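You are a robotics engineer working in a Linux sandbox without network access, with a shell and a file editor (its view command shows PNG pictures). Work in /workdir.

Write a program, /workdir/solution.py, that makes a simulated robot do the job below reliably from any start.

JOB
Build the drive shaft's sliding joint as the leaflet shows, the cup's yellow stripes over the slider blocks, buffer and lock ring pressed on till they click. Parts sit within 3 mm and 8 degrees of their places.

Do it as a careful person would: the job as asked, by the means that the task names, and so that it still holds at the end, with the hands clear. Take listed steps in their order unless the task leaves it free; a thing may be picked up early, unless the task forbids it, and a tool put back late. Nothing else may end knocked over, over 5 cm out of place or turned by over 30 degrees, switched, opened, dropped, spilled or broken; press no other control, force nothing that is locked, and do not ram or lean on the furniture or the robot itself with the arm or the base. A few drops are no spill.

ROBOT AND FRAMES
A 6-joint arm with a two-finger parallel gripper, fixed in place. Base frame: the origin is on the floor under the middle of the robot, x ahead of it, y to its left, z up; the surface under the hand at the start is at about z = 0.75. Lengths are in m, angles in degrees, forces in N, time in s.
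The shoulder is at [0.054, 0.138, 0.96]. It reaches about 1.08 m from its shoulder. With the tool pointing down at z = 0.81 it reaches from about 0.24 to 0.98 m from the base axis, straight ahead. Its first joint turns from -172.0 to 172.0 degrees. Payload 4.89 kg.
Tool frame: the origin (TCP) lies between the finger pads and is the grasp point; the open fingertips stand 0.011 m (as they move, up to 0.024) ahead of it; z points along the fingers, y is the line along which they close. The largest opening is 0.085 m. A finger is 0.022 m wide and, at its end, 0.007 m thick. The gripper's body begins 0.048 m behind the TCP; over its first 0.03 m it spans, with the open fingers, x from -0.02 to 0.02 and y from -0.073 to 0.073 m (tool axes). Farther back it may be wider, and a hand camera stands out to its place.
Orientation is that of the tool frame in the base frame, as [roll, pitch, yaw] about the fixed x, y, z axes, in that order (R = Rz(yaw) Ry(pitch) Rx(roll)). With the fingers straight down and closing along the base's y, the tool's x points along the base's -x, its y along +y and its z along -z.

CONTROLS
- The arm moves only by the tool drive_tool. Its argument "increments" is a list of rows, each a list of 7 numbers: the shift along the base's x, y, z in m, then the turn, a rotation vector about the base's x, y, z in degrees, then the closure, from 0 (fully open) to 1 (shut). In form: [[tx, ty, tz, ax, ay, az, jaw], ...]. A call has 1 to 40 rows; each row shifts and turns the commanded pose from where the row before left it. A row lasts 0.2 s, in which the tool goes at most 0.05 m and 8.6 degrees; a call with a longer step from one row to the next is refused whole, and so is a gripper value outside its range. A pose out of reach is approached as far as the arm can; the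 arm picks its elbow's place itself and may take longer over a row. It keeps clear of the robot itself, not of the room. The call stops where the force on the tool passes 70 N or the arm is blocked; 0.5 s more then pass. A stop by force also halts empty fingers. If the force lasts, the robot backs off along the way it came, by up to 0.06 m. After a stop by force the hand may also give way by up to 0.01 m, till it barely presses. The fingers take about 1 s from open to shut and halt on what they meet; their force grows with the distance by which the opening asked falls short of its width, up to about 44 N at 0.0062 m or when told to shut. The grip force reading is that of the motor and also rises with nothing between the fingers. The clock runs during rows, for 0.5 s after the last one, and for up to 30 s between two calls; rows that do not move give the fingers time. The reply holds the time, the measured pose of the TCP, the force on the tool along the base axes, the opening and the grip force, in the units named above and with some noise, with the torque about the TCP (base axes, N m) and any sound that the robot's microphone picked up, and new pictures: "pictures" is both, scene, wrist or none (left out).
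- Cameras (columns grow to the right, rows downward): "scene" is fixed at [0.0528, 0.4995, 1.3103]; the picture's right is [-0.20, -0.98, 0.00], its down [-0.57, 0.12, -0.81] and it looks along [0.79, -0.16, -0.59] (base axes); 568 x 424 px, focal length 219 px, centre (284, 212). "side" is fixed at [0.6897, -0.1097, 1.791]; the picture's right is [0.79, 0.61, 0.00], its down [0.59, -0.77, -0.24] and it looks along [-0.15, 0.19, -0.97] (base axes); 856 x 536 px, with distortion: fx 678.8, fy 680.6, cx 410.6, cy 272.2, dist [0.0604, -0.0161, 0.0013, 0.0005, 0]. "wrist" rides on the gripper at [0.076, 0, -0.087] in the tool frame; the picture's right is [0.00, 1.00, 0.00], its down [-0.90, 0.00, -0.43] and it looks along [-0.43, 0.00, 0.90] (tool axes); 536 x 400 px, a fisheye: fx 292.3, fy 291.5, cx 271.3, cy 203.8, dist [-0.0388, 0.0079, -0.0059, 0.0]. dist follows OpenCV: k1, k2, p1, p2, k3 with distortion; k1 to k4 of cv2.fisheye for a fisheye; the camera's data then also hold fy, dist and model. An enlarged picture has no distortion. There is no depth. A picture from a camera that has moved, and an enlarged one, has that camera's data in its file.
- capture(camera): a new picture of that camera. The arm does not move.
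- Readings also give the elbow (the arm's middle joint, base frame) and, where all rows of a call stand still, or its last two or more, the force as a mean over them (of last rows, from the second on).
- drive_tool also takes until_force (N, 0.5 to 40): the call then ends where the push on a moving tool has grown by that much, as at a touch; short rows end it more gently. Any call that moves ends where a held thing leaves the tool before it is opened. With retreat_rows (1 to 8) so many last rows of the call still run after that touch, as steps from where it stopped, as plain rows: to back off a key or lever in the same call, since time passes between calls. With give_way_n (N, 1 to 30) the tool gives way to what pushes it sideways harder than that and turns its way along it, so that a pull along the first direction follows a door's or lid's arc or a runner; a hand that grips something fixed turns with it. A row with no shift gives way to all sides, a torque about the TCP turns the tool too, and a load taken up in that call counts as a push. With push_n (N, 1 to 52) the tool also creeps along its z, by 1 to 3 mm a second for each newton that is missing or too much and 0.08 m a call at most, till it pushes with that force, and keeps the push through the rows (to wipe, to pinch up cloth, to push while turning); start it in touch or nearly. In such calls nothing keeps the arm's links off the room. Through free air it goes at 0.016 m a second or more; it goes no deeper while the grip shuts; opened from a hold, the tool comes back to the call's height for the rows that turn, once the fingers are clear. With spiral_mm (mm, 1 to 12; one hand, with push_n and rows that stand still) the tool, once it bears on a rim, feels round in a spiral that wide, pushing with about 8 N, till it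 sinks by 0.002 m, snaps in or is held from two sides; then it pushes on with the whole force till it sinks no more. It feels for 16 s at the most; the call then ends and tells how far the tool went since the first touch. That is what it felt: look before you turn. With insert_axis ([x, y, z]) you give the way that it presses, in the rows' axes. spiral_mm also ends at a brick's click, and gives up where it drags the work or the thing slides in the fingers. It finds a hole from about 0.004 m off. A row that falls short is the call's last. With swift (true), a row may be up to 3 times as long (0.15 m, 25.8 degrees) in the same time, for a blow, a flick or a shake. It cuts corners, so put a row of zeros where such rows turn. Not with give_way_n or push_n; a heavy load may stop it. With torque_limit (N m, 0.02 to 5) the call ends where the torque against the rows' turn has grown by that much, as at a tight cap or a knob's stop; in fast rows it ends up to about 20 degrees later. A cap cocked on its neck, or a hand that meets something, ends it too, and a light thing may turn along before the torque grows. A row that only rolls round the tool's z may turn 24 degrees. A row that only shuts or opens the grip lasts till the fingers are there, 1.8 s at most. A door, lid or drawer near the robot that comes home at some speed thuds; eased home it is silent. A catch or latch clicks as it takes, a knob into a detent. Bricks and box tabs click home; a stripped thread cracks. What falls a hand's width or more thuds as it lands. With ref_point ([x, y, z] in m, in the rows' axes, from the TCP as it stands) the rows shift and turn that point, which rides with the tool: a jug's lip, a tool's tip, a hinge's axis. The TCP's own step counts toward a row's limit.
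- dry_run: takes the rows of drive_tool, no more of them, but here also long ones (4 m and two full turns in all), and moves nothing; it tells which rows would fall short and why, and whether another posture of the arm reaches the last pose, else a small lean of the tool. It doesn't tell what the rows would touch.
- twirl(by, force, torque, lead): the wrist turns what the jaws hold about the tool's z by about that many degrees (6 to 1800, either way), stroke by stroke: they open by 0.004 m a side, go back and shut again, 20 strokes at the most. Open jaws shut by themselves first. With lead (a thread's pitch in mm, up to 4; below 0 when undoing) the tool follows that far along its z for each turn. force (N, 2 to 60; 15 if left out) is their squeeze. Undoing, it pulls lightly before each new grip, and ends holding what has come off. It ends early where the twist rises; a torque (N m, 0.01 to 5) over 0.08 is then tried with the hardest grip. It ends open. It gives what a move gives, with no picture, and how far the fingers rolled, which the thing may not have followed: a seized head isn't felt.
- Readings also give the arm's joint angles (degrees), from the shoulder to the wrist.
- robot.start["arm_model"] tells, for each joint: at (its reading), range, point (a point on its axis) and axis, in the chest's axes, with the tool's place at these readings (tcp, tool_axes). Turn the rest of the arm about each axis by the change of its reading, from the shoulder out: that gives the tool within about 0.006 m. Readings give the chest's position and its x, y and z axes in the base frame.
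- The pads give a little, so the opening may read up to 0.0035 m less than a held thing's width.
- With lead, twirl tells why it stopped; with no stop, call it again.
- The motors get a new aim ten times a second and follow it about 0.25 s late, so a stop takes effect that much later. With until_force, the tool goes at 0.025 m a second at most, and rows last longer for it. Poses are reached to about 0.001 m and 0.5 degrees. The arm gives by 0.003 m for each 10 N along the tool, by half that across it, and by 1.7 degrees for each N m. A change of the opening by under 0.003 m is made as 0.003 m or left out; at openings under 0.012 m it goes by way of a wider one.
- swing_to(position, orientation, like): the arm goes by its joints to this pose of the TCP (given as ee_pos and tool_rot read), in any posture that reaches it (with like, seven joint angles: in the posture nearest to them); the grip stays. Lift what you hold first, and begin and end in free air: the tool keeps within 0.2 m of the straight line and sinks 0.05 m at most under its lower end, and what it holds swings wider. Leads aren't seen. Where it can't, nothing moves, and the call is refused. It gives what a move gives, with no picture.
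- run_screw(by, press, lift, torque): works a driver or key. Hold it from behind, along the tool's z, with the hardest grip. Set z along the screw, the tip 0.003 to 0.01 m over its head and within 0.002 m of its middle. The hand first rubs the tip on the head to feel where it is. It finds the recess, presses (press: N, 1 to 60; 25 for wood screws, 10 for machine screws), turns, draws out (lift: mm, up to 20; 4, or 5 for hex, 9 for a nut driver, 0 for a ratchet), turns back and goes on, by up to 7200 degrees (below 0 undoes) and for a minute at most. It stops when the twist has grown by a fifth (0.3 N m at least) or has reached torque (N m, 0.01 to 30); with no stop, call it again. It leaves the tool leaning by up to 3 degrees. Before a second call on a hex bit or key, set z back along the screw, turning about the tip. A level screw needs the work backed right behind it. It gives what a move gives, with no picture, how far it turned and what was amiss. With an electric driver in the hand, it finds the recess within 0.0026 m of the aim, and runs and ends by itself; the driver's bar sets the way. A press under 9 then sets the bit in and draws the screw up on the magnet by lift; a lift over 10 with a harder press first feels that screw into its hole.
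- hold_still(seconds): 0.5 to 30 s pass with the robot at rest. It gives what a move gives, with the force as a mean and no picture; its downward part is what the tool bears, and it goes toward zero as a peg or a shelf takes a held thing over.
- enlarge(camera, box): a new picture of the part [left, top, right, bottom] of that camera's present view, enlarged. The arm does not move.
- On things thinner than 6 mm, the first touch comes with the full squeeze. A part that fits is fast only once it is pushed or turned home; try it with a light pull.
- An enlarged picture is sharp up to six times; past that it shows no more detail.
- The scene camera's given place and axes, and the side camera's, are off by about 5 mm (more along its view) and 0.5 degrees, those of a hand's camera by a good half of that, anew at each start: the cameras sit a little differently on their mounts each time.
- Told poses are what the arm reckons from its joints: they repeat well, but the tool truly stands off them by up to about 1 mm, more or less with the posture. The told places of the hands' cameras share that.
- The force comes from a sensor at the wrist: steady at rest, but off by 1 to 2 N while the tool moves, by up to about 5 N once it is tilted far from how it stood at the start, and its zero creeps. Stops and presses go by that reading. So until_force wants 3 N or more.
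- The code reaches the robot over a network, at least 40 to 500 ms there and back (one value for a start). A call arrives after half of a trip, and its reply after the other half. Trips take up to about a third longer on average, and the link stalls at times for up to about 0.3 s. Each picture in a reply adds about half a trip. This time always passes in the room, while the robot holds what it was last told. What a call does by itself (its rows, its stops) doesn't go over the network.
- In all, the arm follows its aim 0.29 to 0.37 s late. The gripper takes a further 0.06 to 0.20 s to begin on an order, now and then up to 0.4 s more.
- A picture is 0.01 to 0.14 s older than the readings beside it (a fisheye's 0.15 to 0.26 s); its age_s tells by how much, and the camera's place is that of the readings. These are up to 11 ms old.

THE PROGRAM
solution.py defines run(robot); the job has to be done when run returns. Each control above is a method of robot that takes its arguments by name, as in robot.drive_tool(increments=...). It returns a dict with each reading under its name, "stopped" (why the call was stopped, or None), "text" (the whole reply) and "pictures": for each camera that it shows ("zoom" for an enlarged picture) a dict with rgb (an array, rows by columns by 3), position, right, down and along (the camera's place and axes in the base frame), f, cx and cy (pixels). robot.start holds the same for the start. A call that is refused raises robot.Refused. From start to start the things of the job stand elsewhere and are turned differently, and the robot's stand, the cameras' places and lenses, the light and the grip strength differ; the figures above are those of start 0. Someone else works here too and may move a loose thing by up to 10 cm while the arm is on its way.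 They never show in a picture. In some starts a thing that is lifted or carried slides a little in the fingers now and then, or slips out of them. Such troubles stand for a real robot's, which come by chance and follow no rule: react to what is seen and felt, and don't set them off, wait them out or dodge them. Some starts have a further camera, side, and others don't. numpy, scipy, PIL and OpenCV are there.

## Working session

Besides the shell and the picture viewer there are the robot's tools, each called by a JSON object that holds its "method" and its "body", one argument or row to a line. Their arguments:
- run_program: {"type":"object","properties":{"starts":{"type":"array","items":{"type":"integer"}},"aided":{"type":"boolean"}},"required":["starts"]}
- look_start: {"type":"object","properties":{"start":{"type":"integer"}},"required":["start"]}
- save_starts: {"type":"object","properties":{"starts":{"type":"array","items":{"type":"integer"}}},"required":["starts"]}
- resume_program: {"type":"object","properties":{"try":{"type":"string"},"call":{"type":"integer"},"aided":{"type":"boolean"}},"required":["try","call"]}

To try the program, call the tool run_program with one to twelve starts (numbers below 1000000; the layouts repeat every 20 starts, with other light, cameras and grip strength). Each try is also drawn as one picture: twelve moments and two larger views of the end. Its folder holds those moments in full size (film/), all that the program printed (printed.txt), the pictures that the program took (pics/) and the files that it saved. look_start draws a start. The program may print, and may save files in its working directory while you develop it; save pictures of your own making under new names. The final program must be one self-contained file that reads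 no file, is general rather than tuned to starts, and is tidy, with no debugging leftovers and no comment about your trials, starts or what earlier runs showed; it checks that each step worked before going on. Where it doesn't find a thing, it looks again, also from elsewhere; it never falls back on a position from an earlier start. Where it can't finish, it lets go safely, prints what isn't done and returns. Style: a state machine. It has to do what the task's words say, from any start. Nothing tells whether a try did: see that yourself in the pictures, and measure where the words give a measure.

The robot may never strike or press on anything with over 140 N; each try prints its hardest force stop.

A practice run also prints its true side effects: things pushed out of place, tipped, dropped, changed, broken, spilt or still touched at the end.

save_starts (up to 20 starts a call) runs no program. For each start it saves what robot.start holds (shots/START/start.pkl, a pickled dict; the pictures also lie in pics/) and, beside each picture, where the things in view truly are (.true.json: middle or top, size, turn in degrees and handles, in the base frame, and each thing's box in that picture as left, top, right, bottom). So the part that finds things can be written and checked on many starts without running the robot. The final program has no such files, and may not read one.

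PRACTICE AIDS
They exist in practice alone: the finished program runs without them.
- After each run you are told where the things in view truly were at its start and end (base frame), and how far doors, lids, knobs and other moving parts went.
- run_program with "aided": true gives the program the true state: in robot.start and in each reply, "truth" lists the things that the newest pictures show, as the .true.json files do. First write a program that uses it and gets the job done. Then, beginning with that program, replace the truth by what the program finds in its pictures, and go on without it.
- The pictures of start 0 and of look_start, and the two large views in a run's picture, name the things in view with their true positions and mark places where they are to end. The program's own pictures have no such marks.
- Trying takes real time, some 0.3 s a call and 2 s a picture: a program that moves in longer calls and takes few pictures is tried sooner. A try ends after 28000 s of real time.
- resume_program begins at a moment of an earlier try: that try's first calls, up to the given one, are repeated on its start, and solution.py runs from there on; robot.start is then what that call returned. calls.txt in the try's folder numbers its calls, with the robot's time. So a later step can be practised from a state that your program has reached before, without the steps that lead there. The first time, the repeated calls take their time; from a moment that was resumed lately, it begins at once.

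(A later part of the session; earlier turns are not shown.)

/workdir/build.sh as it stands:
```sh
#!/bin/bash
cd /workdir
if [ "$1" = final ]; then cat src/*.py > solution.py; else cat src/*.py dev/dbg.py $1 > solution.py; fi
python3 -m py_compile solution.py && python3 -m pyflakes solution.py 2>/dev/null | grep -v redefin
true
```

```bash
cd /workdir && cat src/e_job.py
```

```text
# ---------------------------------------------------------------- the job

PLATE_MARK = Mark("red", 10, 90, length=124)
TABLE_GUESS = 0.75
ON_BENCH = (3 * MM, 3 * MM, 0.4 * MM, 0.002, 0.002, 0.12)
HELD_FAST = (1.5 * MM, 0.7 * MM, 0.05 * MM, 0.002, 0.002, 0.002)
HELD_LOOSELY = (2 * MM, 0.7 * MM, 3 * MM, 0.002, 0.08, 0.002)
FINGER_ROOM = 10 * MM
STIFFNESS = 2.4 / MM
PIN_HALF = 20 * MM
BLOCK_LIP = np.array([0, 5.2, 4]) * MM
TRIES = 4


class Seat:
    """Where a round part's foot goes, in millimetres above the bench.

    entry: where it is still clear of everything; caught: from where on it is guided; home: its
    place. press: the opening with which the fingertips push it home, if it has to be pushed.
    """

    def __init__(self, entry, caught, home, push=8, press=None, clicks=False):
        self.entry, self.caught, self.home = np.array([entry, caught, home]) * MM
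        self.push, self.press, self.clicks = push, press and press * MM, clicks


class Job:
    """The state machine: each state is a method that returns the next one."""

    def __init__(self, robot):
        self.arm = Arm(robot)
        self.eye = Eye(self.arm)
        block_mark = Mark("brass", 10, 14)
        boot = Part("boot", BOOT, Mark("black", 30, 50, gap=10), 59, 34, squeeze=9, soft=True)
        pin = Lying("cross pin", PIN, Mark("steel", 17, 7, length=38), 10, 0.6, stand=10, ahead=26)
        left = Lying("left slider block", BLOCK, block_mark, 17, 2, ahead=5)
        right = Lying("right slider block", BLOCK, block_mark, 17, 2, ahead=5)
        buffer = Part("buffer", BUFFER, Mark("orange", 9, 19), 20, 2, soft=True)
        cup = Cup("cup", CUP, Mark("steel", 56, 46, gap=8), 52, 30, pitches=(0, 18))
        band = Part("band", BAND, Mark("thin", 6, 63, hole=56), 61, 1.5, squeeze=4, pitches=(-35,))
        bearing = Part("bearing", BEARING, Mark("blue", 12, 38, hole=26), 42, 2)
        ring = Part("lock ring", RING, Mark("brass", 12, 32, gap=12), 28, 0.6, stand=12)
        self.parts = [boot, pin, left, right, buffer, cup, band, bearing, ring]
        self.seats = {boot: Seat(140, 59, 55.5, push=5),
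                      buffer: Seat(140, 136, 132.8, press=2, clicks=True),
                      cup: Seat(145, 99.5, 97),
                      band: Seat(177, 99, 96, push=4),
                      bearing: Seat(177, 164.5, 154.7, push=12, press=22),
                      ring: Seat(177, 173, 167.2, push=10, press=18.5, clicks=True)}
        self.sides = {left: 1, right: -1}
        self.todo = list(self.parts)
        self.fixture = self.bench = self.axis = None
        self.overviews = []
        self.held = self.origin = None
        self.unloaded = np.zeros(3)
        self.held_share = 0.0
        self.clicked = False
        self.pin_offset = 0.0
        self.setbacks = 0
        self.problem = None

    @property
    def part(self):
        return self.todo[0]

    def run(self, state):
        while state:
            try:
                state = state()
            except (Setback, self.arm.robot.Refused) as trouble:
                self.setbacks += 1
                self.problem = trouble
                state = self.recover if self.setbacks <= TRIES else self.give_up
            except Impasse as trouble:
                self.problem = trouble
                state = self.give_up

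    # ---- states

    def find_fixture(self):
        """Spots the red plate in the fixed camera's picture, else from the hand, and looks closer."""
        arm = self.arm
        scene = Overview(View(arm.robot.capture(camera="scene")["pictures"]["scene"]))
        hints = [place for _, place, _ in scene.spot(PLATE_MARK, TABLE_GUESS, [0.5, 0], 0.7, 3)]
        hints += [arm.pivot * [1, 1, 0] + 0.58 * level(angle * DEG) + EZ * TABLE_GUESS for angle in (0, -40, 40)]
        arm.grip(FULL_OPENING)
        for hint in hints:
            arm.move(arm.within_reach(viewpoint(hint, arm.outward(hint), 0, 0.42, 12 * DEG)))
            for _, place, angle in Overview(self.eye.whole()).spot(PLATE_MARK, TABLE_GUESS, hint, 0.3, 2):
                yaw = arm.outward(place) + wrap(angle + math.pi / 2 - arm.outward(place), math.pi)
                guesses = [Pose([*place[:2], TABLE_GUESS], turn(EZ * (yaw + k * DEG))) for k in (0, -6, 6)]
                pose, share = fit_pose([self.eye.zoom(place, 0.24)], PLATE, guesses,
                                       (0.01, 0.01, 0.005, 0.001, 0.001, 0.1), search=15 * MM)
                if share > 0.55:
                    self.fixture = Pose(pose.p, turn(EZ * heading(pose.R[:, 0])))
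                    return self.calibrate
        raise Setback("the fixture was not found")

    def calibrate(self):
        """Fits the fixture's place and the camera's mount to views from all round and one touch."""
        arm, eye, rough = self.arm, self.eye, self.fixture
        views = []
        for yaw, pitch, distance, above in [(0, 0, 0.2, 20), (0, 25, 0.2, 0), (-90, 25, 0.2, 0), (-90, 0, 0.16, 0),
                                            (0, 0, 0.16, 0), (90, 0, 0.16, 0), (90, 25, 0.2, 0)]:
            arm.move(viewpoint(rough.out(SHAFT.middle), self.yaw(yaw), pitch * DEG, distance, above * DEG))
            views += [(eye.zoom(rough.out(EZ * 0.03), 0.2), PLATE), (eye.zoom(rough.out(SHAFT.middle), 0.06), SHAFT)]
        values = np.array([*rough.p, self.yaw(), *eye.mount])
        spread = np.array([0.01, 0.01, 1e-5, 0.05, 0.004, 0.004, 0.004, 0.006, 0.006, 0.006])

        def refine(shapes, reaches):
            def scene(x):
                trial = values + x * spread
                pose = Pose(trial[:3], turn(EZ * trial[3]))
                for view, _ in views:
                    view.remount(trial[4:])
                return [(view, shape, pose, [(SHAFT, pose)]) for view, shape in views if shape in shapes]
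            x, shares = adjust(scene, len(spread), reaches)
            values[:] += x * spread
            return np.mean(shares)

        refine([PLATE], (22, 14, 8, 5, 3))
        arm.move(Pose([*values[:2], values[2] + SPIGOT_TOP + 40 * MM], hand_axes(self.yaw())))
        arm.grip(2 * MM)
        values[2] = self.touch_down(35 * MM) - tip_reach(arm.opening) - SPIGOT_TOP
        arm.shift(EZ * 30 * MM)
        arm.grip(FULL_OPENING)
        refine([PLATE], (14, 8, 5, 3))
        if refine([PLATE, SHAFT], (7, 5, 3, 2, 2)) < 0.5:
            raise Setback("the fixture could not be measured")
        eye.mount = values[4:]
        self.fixture = Pose(values[:3], turn(EZ * values[3]))
        self.axis = self.fixture.p
        self.bench = Bench(self.fixture, self.parts)
        self.setbacks = 0
        return self.take_stock

    def take_stock(self):
        """Surveys the bench and finds the parts, so that the hand can keep clear of them."""
        self.survey()
        for part in self.todo:
            self.search(part, self.overviews)
        return self.locate

    def locate(self):
        """Makes sure that the next part's place is known."""
        for shift in (0.0, 0.12):
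            if self.part.pose is None:
                self.survey(shift)
                self.search(self.part, self.overviews)
        if self.part.pose is None:
            raise Impasse(f"the {self.part.name} was not found")
        return self.pick

    def pick(self):
        """Looks at the part once more from just above, grips it and lifts it."""
        arm, part = self.arm, self.part
        self.open_to(part.width + FINGER_ROOM)
        self.travel(arm.within_reach(self.best_grasp().shifted(EZ * 60 * MM)))
        before = part.pose
        if not self.examine(part, [before] + part.rests(before.p, self.bench.table), 10 * MM):
            self.look_around(before.p)
            return self.locate
        grasp = self.best_grasp()
        if np.linalg.norm(turn_vector(grasp.R @ arm.pose.R.T)) > 15 * DEG:
            self.travel(arm.within_reach(grasp.shifted(EZ * 60 * MM)))
        arm.place(grasp.shifted(EZ * (part.shape.span / 2 + 5 * MM)))
        self.confirm_unmoved()
        if arm.feel(EZ * (grasp.p[2] - arm.pose.p[2]), 5, step=4 * MM):
            if arm.pose.p[2] > grasp.p[2] + 3 * MM:
                raise Setback(f"something is in the way at the {part.name}")
        self.confirm_unmoved()
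        arm.grip(part.width - part.squeeze)
        if not part.width - part.squeeze + 0.5 * MM < arm.opening < part.width + 2 * MM:
            raise Setback(f"the fingers missed the {part.name}")
        self.held = part.in_fingers(arm.pose)
        self.origin, part.pose = part.pose, None
        self.measure_held(fresh=True)
        arm.move(arm.within_reach(arm.aim.shifted(EZ * 40 * MM)), step=15 * MM)
        if part in self.sides:
            return self.hang_block
        return self.seat_part if part in self.seats else self.insert_pin

    def seat_part(self):
        """Lowers a round part over the shaft; where it meets a rim, tries a little to the side."""
        arm, part, seat = self.arm, self.part, self.seats[self.part]
        self.travel(self.upright_over(seat.entry + 12 * MM))
        clicks = arm.clicks
        for nudge in np.array([[0, 0, 0], [0, 0, 0], [1, 0, 0], [-1, 0, 0], [0, 1, 0], [0, -1, 0]]) * 1.3 * MM:
            self.measure_held()
            arm.place(self.upright_over(seat.entry + 4 * MM).shifted(nudge), self.held.p)
            if self.lower(self.held.p, seat.home - 2 * MM, seat.push) < seat.caught:
                self.clicked = arm.clicks > clicks
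                self.let_go(part.shape.top + 10 * MM + max(0, self.bench.shaft_top - seat.home - part.shape.top))
                return self.press_home if seat.press and not self.clicked else self.check
            arm.move(self.upright_over(seat.entry + 12 * MM), step=10 * MM)
        raise Setback(f"the {part.name} would not go on")

    def press_home(self):
        """Pushes the part down with the fingertips till it clicks or is at its stop."""
        arm, part, seat = self.arm, self.part, self.seats[self.part]
        start = max(self.bench.shaft_top, seat.caught + part.shape.top) + 4 * MM
        above = Pose(self.axis + EZ * (start + tip_reach(seat.press)), hand_axes(arm.outward(self.axis)))
        self.travel(above.shifted(EZ * 10 * MM))
        arm.grip(seat.press)
        arm.place(above)
        clicks, tips = arm.clicks, EZ * tip_reach(seat.press)
        floor = seat.home + part.shape.top - 2.5 * MM
        height = self.lower(tips, floor, 30) - part.shape.top
        if arm.clicks == clicks and (seat.clicks or height > seat.home + 0.7 * MM):
            height = self.lower(tips, floor, 58, self.unloaded) - part.shape.top
        self.clicked = arm.clicks > clicks or height < seat.home + 0.3 * MM
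        self.unload()
        arm.shift(EZ * 25 * MM)
        if seat.clicks and not self.clicked:
            raise Setback(f"the {part.name} did not click")
        return self.check

    def insert_pin(self):
        """Pushes the pin in from the left, till a little more of it stands out there."""
        arm = self.arm

        def tool(offset, aside=0.0, up=0.0):
            place = self.fixture.out([aside, offset, HOLE_HEIGHT + up])
            return Pose(place, lying(self.yaw(-90))) @ self.held.inverse()

        clear, goal = SHAFT_RADIUS + PIN_HALF + 3 * MM, 2 * MM
        self.travel(tool(clear + 3 * MM))
        for aside, up in np.array([(0, 0), (0, 1), (0, -1), (1, 0), (-1, 0), (0, 2), (0, -2)]) * 1.2 * MM:
            self.measure_held()
            arm.place(tool(clear, aside, up), self.held.out(EZ * PIN_HALF))
            self.advance(-self.fixture.R[:, 1], clear - goal, 9)
            if self.fixture.into(self.carried().p)[1] < goal + 1.5 * MM:
                self.let_go(35 * MM)
                return self.check
            arm.move(tool(clear + 3 * MM), step=5 * MM)
        raise Setback("the cross pin would not go in")

    def hang_block(self):
        """Hooks the tilted block over the pin's end, rights it and slides it on.

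        The pin is loose in the shaft. Pressed sideways it binds there, so it stays where it is.
        """
        arm, side = self.arm, self.sides[self.part]
        out, across = side * self.fixture.R[:, 1], self.fixture.R[:, 0]
        upright, lean = lying(heading(-out)), np.cross(out, EZ) * 22 * DEG
        end = PIN_HALF + side * self.pin_offset

        def tool(distance, up, tilt):
            lip = self.fixture.out(EZ * (HOLE_HEIGHT + 4.5 * MM + up)) + out * distance
            return Pose(lip, turn(tilt) @ upright) @ Pose(-BLOCK_LIP) @ self.held.inverse()

        self.travel(Pose(self.fixture.out(EZ * (SPIGOT_TOP + 15 * MM)), upright) @ self.held.inverse())
        self.measure_held()
        self.touch_down(16 * MM)
        gap = self.fixture.into(self.carried().p)[2] - self.part.width / 2 - SPIGOT_TOP
        self.held = self.held.shifted(-arm.pose.R.T @ EZ * gap)
        arm.shift(EZ * 6 * MM)
        self.measure_held(fresh=True)
        unloaded = arm.force
        lip = self.held.out(BLOCK_LIP)
        arm.move(tool(end + 8 * MM, 30 * MM, 0 * lean), tool(end + 6 * MM, 2 * MM, lean), step=15 * MM)
        arm.place(tool(end + 2 * MM, 1.5 * MM, lean), lip)
        arm.shift(-out * 6 * MM, step=2 * MM)
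        arm.shift(-EZ * 4 * MM, step=1 * MM)
        hooked = arm.aim
        arm.drive([hooked.turned(-lean * k / 6, hooked.out(lip)) for k in range(1, 7)], settle=3)
        load = (arm.force - unloaded)[2]
        arm.shift(across * 2.5 * MM + EZ * MM, step=2 * MM)
        for _ in range(4):
            if (arm.force - unloaded)[2] > 1.0:
                arm.shift(EZ * MM)
        if load < 2 or np.dot(arm.force - unloaded, across) > -1.5:
            self.back_off(out * 12 * MM)
            raise Setback(f"the {self.part.name} missed the pin")
        arm.shift(-out * (np.dot(arm.pose.out(lip) - self.fixture.p, out) - SHAFT_RADIUS + MM), step=1 * MM)
        self.unloaded = unloaded
        self.let_go(30 * MM)
        return self.close_up

    def close_up(self):
        """Closes the fingers along the pin, which pushes it and the blocks up to their places."""
        opening, offset = (43 * MM, -MM) if self.sides.get(self.part) == 1 else (39 * MM, 0)
        place = self.fixture.out([0, offset, HOLE_HEIGHT - 8 * MM + tip_reach(opening)])
        around = Pose(place, hand_axes(self.yaw()))
        self.arm.grip(opening + 18 * MM)
        self.arm.move(around.shifted(EZ * 35 * MM))
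        self.arm.place(around)
        self.arm.grip(opening)
        self.arm.grip(opening + 12 * MM)
        self.arm.shift(EZ * 35 * MM)
        return self.check

    def check(self):
        """Looks whether the part sits in its place."""
        part = self.part
        if not self.sits(part):
            raise Setback(f"the {part.name} is not in its place")
        self.todo.pop(0)
        self.setbacks = 0
        return self.locate if self.todo else self.finish

    def recover(self):
        """Gets clear, puts back what is held, and takes the step up again."""
        if self.bench is None:
            self.back_off(EZ * 60 * MM)
            return self.find_fixture
        if self.held is not None and self.still_held():
            self.put_back()
        self.held = None
        self.back_off(EZ * 40 * MM)
        if self.part.pose is None:
            if self.sits(self.part):
                return self.check
            self.look_around(self.origin.p)
        return self.locate

    def give_up(self):
        try:
            if self.held is not None and self.still_held():
                self.put_back()
            self.back_off(EZ * 80 * MM)
        except (Setback, self.arm.robot.Refused):
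            pass
        print(f"Stopped: {self.problem}. Not fitted: {', '.join(part.name for part in self.todo)}.")

    def finish(self):
        self.back_off(EZ * 60 * MM)
        print("The sliding joint is assembled.")

    # ---- looking

    def yaw(self, degrees=0):
        """A heading, given in the fixture's frame."""
        return heading(self.fixture.R[:, 0]) + degrees * DEG

    def overlook(self, place):
        """An overview with the camera high above this place."""
        axes = hand_axes(self.yaw())
        camera = np.array([*place[:2], self.bench.table + 0.42])
        self.open_to(FULL_OPENING)
        self.travel(self.arm.within_reach(Pose(camera - axes @ CAMERA_AT, axes)))
        return Overview(self.eye.whole())

    def survey(self, shift=0.0):
        self.overviews = [self.overlook(self.fixture.out([x - shift / 2, way * (y + shift), 0]))
                          for x, way in [(-0.24, 1), (-0.06, -1), (0.12, 1)] for y in (-0.32, 0, 0.32)]
        self.bench.carve(self.overviews)
        for part in self.todo:
            if part.pose is not None:
                self.bench.account_for(part)

    def look_around(self, place):
        """Looks for the next part near a place where it was."""
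        self.part.pose = None
        overview = self.overlook(place - 0.1 * self.fixture.R[:, 0])
        self.search(self.part, [overview])

    def search(self, part, overviews):
        """Looks closely at the likeliest places of a part till one of them proves right."""
        table = self.bench.table
        hints = [hint for overview in overviews
                 for hint in overview.spot(part.mark, table, overview.view.camera.p + 0.1 * self.fixture.R[:, 0], 0.3)]
        ruled_out = [other.pose.out(other.shape.middle) for other in self.todo if other.pose is not None]
        looks = 0
        for _, place, _ in sorted(hints, key=lambda hint: -hint[0]):
            if looks == 5:
                break
            if (any(np.linalg.norm((place - other)[:2]) < 14 * MM for other in ruled_out)
                    or np.linalg.norm((place - self.fixture.p)[:2]) < 35 * MM):
                continue
            looks += 1
            ruled_out.append(place)
            self.travel(self.arm.within_reach(viewpoint(place, self.arm.outward(place), 0, 0.33, 4 * DEG)))
            if self.examine(part, part.rests(place, table), 16 * MM):
                return

    def examine(self, part, guesses, search, enough=0.5):
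        """Fits a part on the bench in an enlarged picture. Tells whether it is there."""
        view = self.eye.zoom(guesses[0].out(part.shape.middle), part.shape.span + 2 * search + 10 * MM)
        pose, share = fit_pose([view], part.shape, guesses, ON_BENCH, search=search,
                               screens=[(Fingers(self.arm.opening), view.tool)])
        if share < enough:
            return False
        part.seen(view, pose)
        self.bench.account_for(part)
        return True

    def confirm_unmoved(self):
        part, before = self.part, self.part.pose
        if not self.examine(part, [before], 4 * MM, 0.35) or np.linalg.norm(part.pose.p - before.p) > 2.5 * MM:
            raise Setback(f"the {part.name} has moved")
        part.pose = before

    def carried(self):
        return self.arm.pose @ self.held

    def measure_held(self, fresh=False):
        """Measures how the part sits in the fingers. Tells whether it has slid since the last look.

        fresh: its height and tilt are known; this look is the one that later ones are compared with.
        """
        part, shape = self.part, self.part.gripped_shape(self.arm.opening)
        view = self.eye.zoom(self.carried().out(shape.middle), shape.span + 20 * MM)
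        guess, screens = view.tool @ self.held, [(Fingers(self.arm.opening), view.tool)]
        pose, share = fit_pose([view], shape, [guess], HELD_FAST, view.tool.R, 3 * MM, screens)
        shift = abs(np.dot(pose.p - guess.p, view.tool.R[:, 0]))
        slid = not fresh and (shift > 0.6 * MM or share < self.held_share - 0.2)
        if slid:
            pads = view.tool.out(EZ * 15 * MM)
            guesses = [guess.turned(view.tool.R[:, 1] * k * DEG, pads) for k in (0, -6, 6, -12, 12, -20, 20)]
            loose = fit_pose([view], shape, guesses, HELD_LOOSELY, view.tool.R, 12 * MM, screens)
            if loose[1] > share + 0.03:
                pose, share = loose
        if share < 0.35:
            raise Setback(f"the {part.name} is not in the fingers")
        if isinstance(part, Cup):
            stripe = part.stripe(view, pose)
            if stripe is None:
                raise Setback("no stripe shows on the cup")
            pose = pose @ Pose(R=turn(EZ * stripe))
        if fresh or slid:
            self.held, self.held_share = view.tool.inverse() @ pose, share
            self.held.p[1] -= self.held.out(shape.middle)[1]
        return slid

    def still_held(self):
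        try:
            self.measure_held()
        except Setback:
            return False
        return True

    def home_of(self, part):
        """The pose that a part is to have."""
        if part in self.seats:
            return Pose(self.axis + EZ * self.seats[part].home, self.fixture.R)
        offset = self.sides[part] * (SHAFT_RADIUS + 4.3 * MM) if part in self.sides else self.pin_offset
        return self.fixture @ Pose([0, offset, HOLE_HEIGHT - 0.4 * MM], lying(math.pi / 2))

    def sits(self, part):
        """Looks at the assembly. Tells whether this part is in its place."""
        home = self.home_of(part)
        middle = home.out(part.shape.middle)
        self.open_to(FULL_OPENING)
        self.travel(viewpoint(self.fixture.out(EZ * max(0.12, middle[2] - self.bench.table)), self.yaw(), 20 * DEG, 0.2))
        view = self.eye.zoom(middle, max(part.shape.span + 25 * MM, 70 * MM))
        fitted = [(other.shape, self.home_of(other)) for other in self.parts if other not in self.todo]
        screens = [(SHAFT, self.fixture), (Fingers(self.arm.opening), view.tool), *fitted]
        if part in self.seats:
            spread = (0.5 * MM, 0.5 * MM, 2 * MM, 0.01, 0.01, 0.001)
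        else:
            spread = (0.3 * MM, 2 * MM, 0.3 * MM, 0.01, 0.05, 0.02)
        pose, share = fit_pose([view], part.shape, [home], spread, self.fixture.R, 5 * MM, screens)
        if share < 0.4:
            return False
        if part.shape is CUP:
            self.axis = np.array([*pose.out(EZ * CUP.top)[:2], self.bench.table])
        if part in self.seats:
            self.bench.shaft_top = max(self.bench.shaft_top, self.seats[part].home + part.shape.top)
        elif part.shape is PIN:
            self.pin_offset = self.fixture.into(pose.p)[1]
            return abs(self.pin_offset) < 4.5 * MM
        else:
            pin = fit_pose([view], PIN, [self.home_of(self.parts[1])], spread, self.fixture.R, 5 * MM,
                           [(SHAFT, self.fixture), (BLOCK, pose), *fitted[2:]])
            if self.sides[part] > 0 and pin[1] > 0.3:
                self.pin_offset = self.fixture.into(pin[0].p)[1]
        return np.linalg.norm(pose.p - home.p) < 2.2 * MM and angle_between(pose.R[:, 2], home.R[:, 2]) < 6 * DEG

    # ---- moving

    def open_to(self, opening):
        """Has the empty fingers take this opening during the next move."""
        self.arm.jaw = max(0.0, 1 - opening / FULL_OPENING)

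    def best_grasp(self):
        """The grasp that is within reach and keeps the hand farthest from other things."""
        arm, part, bench = self.arm, self.part, self.bench
        heights = bench.heights(without=part)
        near, far = bench.widen(heights, 3 * MM), bench.widen(heights, 12 * MM)
        points = hand_points(part.width + FINGER_ROOM)

        def cost(grasp):
            margin = min(arm.reach_margin(grasp), arm.reach_margin(grasp.shifted(EZ * 40 * MM)))
            return (1000 * (margin < 0) + 300 * bench.clash(near, grasp.out(points))
                    + 10 * bench.clash(far, grasp.out(points)) + 2 * angle_between(grasp.R[:, 2], -EZ)
                    + 0.3 * abs(wrap(hand_yaw(grasp.R) - arm.outward(grasp.p))))

        grasp = min(part.grasps(), key=cost)
        if cost(grasp) > 1000:
            raise Impasse(f"the {part.name} is out of reach")
        return grasp

    def travel(self, goal):
        """Goes up, across and down to the goal, no higher than the things on the way call for."""
        arm, bench = self.arm, self.bench
        heights = bench.widen(bench.heights(), 15 * MM)
        points = hand_points(max(arm.opening, FULL_OPENING * (1 - arm.jaw)))
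        if self.held is not None:
            points = np.concatenate([points, self.held.out(self.part.shape.edges(EZ)[::3, 0])])
        hang = max(-(points @ pose.R[2]).min() for pose in (arm.aim, goal))
        for lift in np.arange(0.10, 0.31, 0.025):
            corners = [arm.within_reach(pose.shifted(EZ * max(0, bench.table + lift + hang - pose.p[2])))
                       for pose in (arm.aim, goal)]
            way = [corners[0], *arm.line(*corners, 15 * MM)]
            if not bench.clash(heights, np.concatenate([pose.out(points) for pose in way])):
                break
        arm.move(*corners, goal)

    def upright_over(self, height):
        """The tool pose that holds the round part upright on the axis with its foot this high."""
        axes = hand_axes(self.yaw())
        axes = align(axes @ self.held.R[:, 2], EZ) @ axes
        if isinstance(self.part, Cup):
            axes = turn(EZ * wrap(self.yaw(90) - heading(axes @ self.held.R[:, 0]), math.pi)) @ axes
        return Pose(self.axis + EZ * height - axes @ self.held.p, axes)

    def touch_down(self, depth):
        """Feels down to a light touch. Gives the height of the TCP there."""
        if not self.arm.feel(-EZ * depth, 3, step=1 * MM):
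            raise Setback("nothing was felt where the shaft should be")
        self.arm.rest()
        return self.arm.pose.p[2]

    def advance(self, way, distance, limit, unloaded=None):
        """Goes along a way, yielding sideways, till that far, a click or a push of limit newtons."""
        arm = self.arm
        self.unloaded = arm.rest() if unloaded is None else unloaded
        start, clicks = arm.pose.p, arm.clicks
        for _ in range(40):
            left = distance - np.dot(arm.pose.p - start, way)
            load = arm.force - self.unloaded
            push = -np.dot(load, way)
            if left < 0.6 * MM or push > limit or arm.clicks > clicks:
                break
            if push < 1.5 and left > 3 * MM:
                arm.feel(way * left, min(limit, 5), step=2 * MM)
                arm.shift(way * MM * bool(arm.reply["stopped"]))
            else:
                aside = load + push * way
                step = np.clip(min((limit - push) / STIFFNESS + 0.5 * MM, left + push / STIFFNESS), MM, 3 * MM)
                arm.shift(way * step + 0.6 * aside / STIFFNESS * (np.linalg.norm(aside) > 2), step=2 * MM)

    def lower(self, point, floor, limit, unloaded=None):
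        """Lowers a point of the tool frame towards floor. Gives the height that it got to."""
        self.advance(-EZ, self.arm.pose.out(point)[2] - self.bench.table - floor, limit, unloaded)
        return self.arm.pose.out(point)[2] - self.bench.table

    def unload(self):
        """Takes back the push with which the tool bears on something."""
        load = self.arm.force - self.unloaded
        if np.linalg.norm(load) > 2.5:
            self.arm.shift(0.8 * load / STIFFNESS, step=4 * MM)

    def let_go(self, rise):
        if self.part.shape is not CUP:
            self.unload()
        self.arm.grip(self.part.width + 8 * MM)
        self.held = None
        self.arm.shift(EZ * rise, step=15 * MM)

    def back_off(self, by):
        self.arm.shift(self.arm.within_reach(self.arm.aim.shifted(by)).p - self.arm.aim.p, step=10 * MM)

    def put_back(self):
        """Sets the held part down where it was taken from."""
        arm, part = self.arm, self.part
        self.back_off(EZ * 10 * MM)
        goal = min(((self.origin @ Pose(R=turn(axis * angle))) @ self.held.inverse()
                    for axis, angle in [(EZ, 0), (EY, math.pi)]), key=lambda pose: (pose.R[2, 2] > -0.5, arm.reach_margin(pose) < 0))
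        self.travel(goal.shifted(EZ * 12 * MM))
        self.advance(-EZ, 16 * MM, 4)
        self.let_go(50 * MM)
        part.pose = self.origin


def run(robot):
    job = Job(robot)
    job.run(job.find_fixture)
```

```bash
cd /workdir && cat dev/dbg.py dev/res.sh dev/lg.sh dev/off.py dev/sum.py
```

```text
# ---- development tail
import pickle as _pk, time as _time, traceback as _tb
np.set_printoptions(precision=1,suppress=True,linewidth=220)
_L=open('log.txt','w'); _N=[0]; _J=[None]; _CALLS=[0]; _T=[None]
def log(*a):
    print('[%d]'%_CALLS[0],*a,file=_L,flush=True)
def overlay(view,items,name):
    im=view.rgb.copy()
    for shape,pose,screens in items:
        e=visible_edges(view,shape,pose,screens)
        for u in view.project(pose.out(e[:,0]))-0.5: cv2.circle(im,(int(u[0]*16),int(u[1]*16)),16,(255,0,255),-1,cv2.LINE_AA,4)
    _N[0]+=1; fn='o%03d_%s'%(_N[0],name)
    cv2.imwrite(fn+'.jpg',im[...,::-1],[1,85]); return fn
def shape_name(s):
    s=getattr(s,'shape',s)
    return next((k for k,v in globals().items() if v is s),'x').lower()
def near_truth(name,p):
    c=[t for t in (_T[0] or []) if name in t['name'].split()[-1]]
    if not c: return ''
    t=min(c,key=lambda t:np.linalg.norm(np.array(t['centre'])-p))
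    return 'err %s yaw %d tilt %d'%(np.round((p-np.array(t['centre']))*1000,1).tolist(),t['yaw'],t['tilt'])
_fit_pose=fit_pose
def fit_pose(views,shape,guesses,spread,axes=np.eye(3),search=0.0,screens=()):
    import sys
    pose,q=_fit_pose(views,shape,guesses,spread,axes,search,screens)
    who=sys._getframe(1).f_code.co_name; n=shape_name(shape)
    fn=overlay(views[0],[(shape,pose,screens)],n+'_'+who[:4])
    v=views[0]
    _pk.dump(dict(jpg=cv2.imencode('.jpg',v.rgb,[1,95])[1],view={k:((x.p,x.R) if isinstance(x,Pose) else x) for k,x in v.__dict__.items() if k not in('rgb','tone','steepness')},pose=(pose.p,pose.R),q=q,truth=_T[0],opening=_J[0].arm.opening),open(fn+'.pkl','wb'))
    log(' fit',fn,'q %.2f'%q,'p',pose.out(shape.middle)*1000,'moved',(pose.p-guesses[0].p)@axes*1000,'rot',turn_vector(pose.R@guesses[0].R.T)@axes/DEG,near_truth(n,pose.out(shape.middle)))
    return pose,q
class Counted:
    def __init__(s,r): s._r=r
    def __getattr__(s,k):
        f=getattr(s._r,k)
        if not callable(f) or k=='Refused': return f
        def g(*a,**kw):
            import sys
            _CALLS[0]+=1
            r=f(*a,**kw)
            if 'truth' in r: _T[0]=r['truth']
            if k in('drive_tool','hold_still'):
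                fr=sys._getframe(1); names=[]
                while fr and fr.f_code.co_name not in('run','w') and len(names)<5: names.append(fr.f_code.co_name); fr=fr.f_back
                extra=[l for l in r['text'].split('\n') if l.split(':')[0] not in('time_s','ee_pos','tool_rot','ft_force','torque','gripper_width','gripper_force','joint angles','elbow','chest position','chest axes','mean force',"joints allow a turn about the tool's z of")]
                j=_J[0]; p=np.array(r['ee_pos']); p=j.fixture.into(p) if j and j.fixture is not None else p
                log('  .','<'.join(n for n in names if n!='drive'),p*1000,r['tool_rot'],'F',np.array(r.get('mean force',r['ft_force'])),'w%.1f g%.0f'%(r['gripper_width']*1000,r['gripper_force']),('!! '+' | '.join(extra)[:110]) if extra else '')
            return r
        return g
def _plain(o):
    d={}
    for k,v in o.__dict__.items():
        if isinstance(v,Pose): d[k]=('P',v.p,v.R)
        elif v is None or isinstance(v,(int,float,bool,np.ndarray,np.floating,np.integer,np.bool_)): d[k]=('V',v)
    return d
def _unplain(o,d,only=None):
    for k,v in d.items():
        if (only is None or k in only): setattr(o,k,Pose(v[1],v[2]) if v[0]=='P' else v[1])
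def _save(j,name):
    import zlib
    b=j.bench
    d=dict(state=name,job=_plain(j),parts=[_plain(p) for p in j.parts],todo=[j.parts.index(p) for p in j.todo],mount=j.eye.mount,arm=_plain(j.arm),
           bench=b and {k:v for k,v in _plain(b).items() if k!='grid'})
    open('s%03d_%s.st'%(_CALLS[0],name),'wb').write(zlib.compress(_pk.dumps(d)))
def resumed(robot):
    import zlib,base64
    r=robot.capture(camera='wrist'); robot.start['pictures']=r['pictures']
    j=_J[0]=Job(Counted(robot))
    if 'SAVED' not in globals(): return j,None
    d=_pk.loads(zlib.decompress(base64.b64decode(SAVED)))
    _unplain(j,d['job']); _unplain(j.arm,d['arm'],('aim','jaw','pivot','side_offset','hand_length','wrist_length','stretch')); j.eye.mount=d['mount']
    for p,x in zip(j.parts,d['parts']): _unplain(p,x,('pose','tipped'))
    j.todo=[j.parts[k] for k in d['todo']]
    if d['bench']: j.bench=Bench(j.fixture,j.parts); _unplain(j.bench,d['bench'])
    _CALLS[0]=CALL0+1
    return j,getattr(j,d['state'])
def _wrap(name):
    f=getattr(Job,name)
    def w(self):
        _save(self,name)
        log('STATE',name,self.todo[0].name if self.todo else '','t%d'%self.arm.reply['time_s'],'cpu%d'%_time.process_time())
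        try: return f(self)
        except Exception as e:
            log('TROUBLE',type(e).__name__,e)
            if not isinstance(e,(Setback,Impasse)): log(_tb.format_exc())
            raise
        finally:
            if name=='calibrate': log('F',self.fixture.p*1000,'%.2f'%(self.yaw()/DEG),'mount',self.eye.mount*1000)
            if name=='take_stock' and self.bench is not None: cv2.imwrite('map.png',np.clip(np.sqrt(self.bench.heights()/.27)*255,0,255).astype(np.uint8))
            if name in('check','close_up','hang_block') and _T[0] and self.fixture is not None:
                log('TRUTH',[(t['name'].split()[-1],np.round(self.fixture.into(t['centre'])*1000).astype(int).tolist(),t['yaw'],t['tilt']) for t in _T[0] if np.linalg.norm(self.fixture.into(t['centre'])[:2])<.04])
    setattr(Job,name,w)
for _n in STATES if 'STATES' in globals() else 'find_fixture calibrate take_stock locate pick seat_part press_home insert_pin hang_block close_up check recover give_up finish regrasp'.split():
    if hasattr(Job,_n): _wrap(_n)
def run(robot):
    if 'SAVED' in globals():
        j,state=resumed(robot); j.run(state)
    else:
        j=_J[0]=Job(Counted(robot)); j.run(j.find_fixture)
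#!/bin/bash
# res.sh 25_10 CALL [extra.py] : dev build that resumes the saved job state of that call
cd /workdir
d=runs/$(printf %03d ${1%_*})_start${1#*_}
f=$(ls -tr $d/s$(printf %03d $2)_*.st | ${PICK:-tail -1})
(echo; echo "CALL0=$2"; echo "SAVED='$(base64 -w0 $f)'"; [ -n "$3" ] && cat $3) > /tmp/res_extra.py
./build.sh /tmp/res_extra.py; echo resume $d call $2 $f
#!/bin/bash
# lg.sh run_start [from] [to] : short log; with from/to also the drive calls. run_start like 23_4
d=/workdir/runs/$(printf %03d ${1%_*})_start${1#*_}
if [ -n "$2" ]; then awk -F'[][]' -v a=$2 -v b=${3:-9999} '$2>=a && $2<=b' $d/log.txt | sed 's/the force on the tool changed by as much.*/FORCE/; s/  */ /g' | cut -c1-${W:-175}
else grep -v '  \. ' $d/log.txt | grep -v 'STATE locate' | sed 's/  */ /g' | cut -c1-${W:-175}; fi
import pickle,json,glob,sys
src=''.join(open('/workdir/src/'+f).read() for f in sorted(__import__('os').listdir('/workdir/src')) if f.endswith('.py'))
exec(src)
np.set_printoptions(precision=2,suppress=True,linewidth=200)
def start(s): return pickle.load(open(f'/workdir/shots/{s}/start.pkl','rb'))
def things(s):
    T={}
    for f in glob.glob(f'/workdir/shots/{s}/pics/*.true.json'):
        for t in json.load(open(f))['things']: T[(t['name'],tuple(t['centre']))]=t
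    return list(T.values())
def wrist(st):
    return View(st['pictures']['wrist'],Pose(st['ee_pos'],Rotation.from_euler('xyz',st['tool_rot'],degrees=True).as_matrix()))
def load(fn):
    d=pickle.load(open(fn,'rb')); v=View.__new__(View)
    for k,x in d['view'].items(): setattr(v,k,Pose(*x) if isinstance(x,tuple) and len(x)==2 and np.shape(x[1])==(3,3) else x)
    v.rgb=cv2.imdecode(d['jpg'],1); v.tone=cv2.GaussianBlur(16*np.sqrt(v.rgb.astype(np.float32)+4),(0,0),0.9)
    d['v']=v; d['P']=Pose(*d['pose']); return d
def draw(v,items,gamma=1.0,scale=1):
    im=(255*(v.rgb/255.)**gamma).astype(np.uint8); im=cv2.resize(im,None,fx=scale,fy=scale,interpolation=cv2.INTER_CUBIC)
    for shape,pose,screens in items:
        e=visible_edges(v,shape,pose,screens)
        for u in v.project(pose.out(e[:,0]))*scale-0.5: cv2.circle(im,(int(u[0]*16),int(u[1]*16)),16,(255,0,255),-1,cv2.LINE_AA,4)
    return im[...,::-1].copy()
def truth(d,name,near=None):
    c=[t for t in d['truth'] if name in t['name'].split()[-1]]
    return min(c,key=lambda t:np.linalg.norm(np.array(t['centre'])-(d['P'].p if near is None else near)))
# sum.py first [last] : one summary per run
import sys,glob,re
a=int(sys.argv[1]); b=int(sys.argv[2]) if len(sys.argv)>2 else 9999
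for d in sorted(glob.glob('/workdir/runs/*/')):
    n=int(d.split('/')[-2].split('_')[0])
    if not a<=n<=b: continue
    try: L=open(d+'log.txt').read().split('\n')
    except OSError: print(d,'no log'); continue
    print('==',d.split('/')[-2],[l for l in L if 'STATE' in l][-1])
    for l in L:
        l=re.sub(' +',' ',l); m=re.search(r' q ([\d.]+)',l)
        if 'TROUBLE' in l or 'NOTE' in l or 'Error' in l: print('  ',l[:150])
        elif m and '-v' in sys.argv and float(m[1])<0.6: print('  ',l[:150])
        elif '!!' in l and re.search('thud|heard|blocked|short|70|left the tool',l.split('!!')[1]) and 'snap' not in l and 'grip<pick' not in l and 'shift<press_home' not in l: print('  ',l.split('F [')[0][:60],l.split('!!')[1][:80])
```

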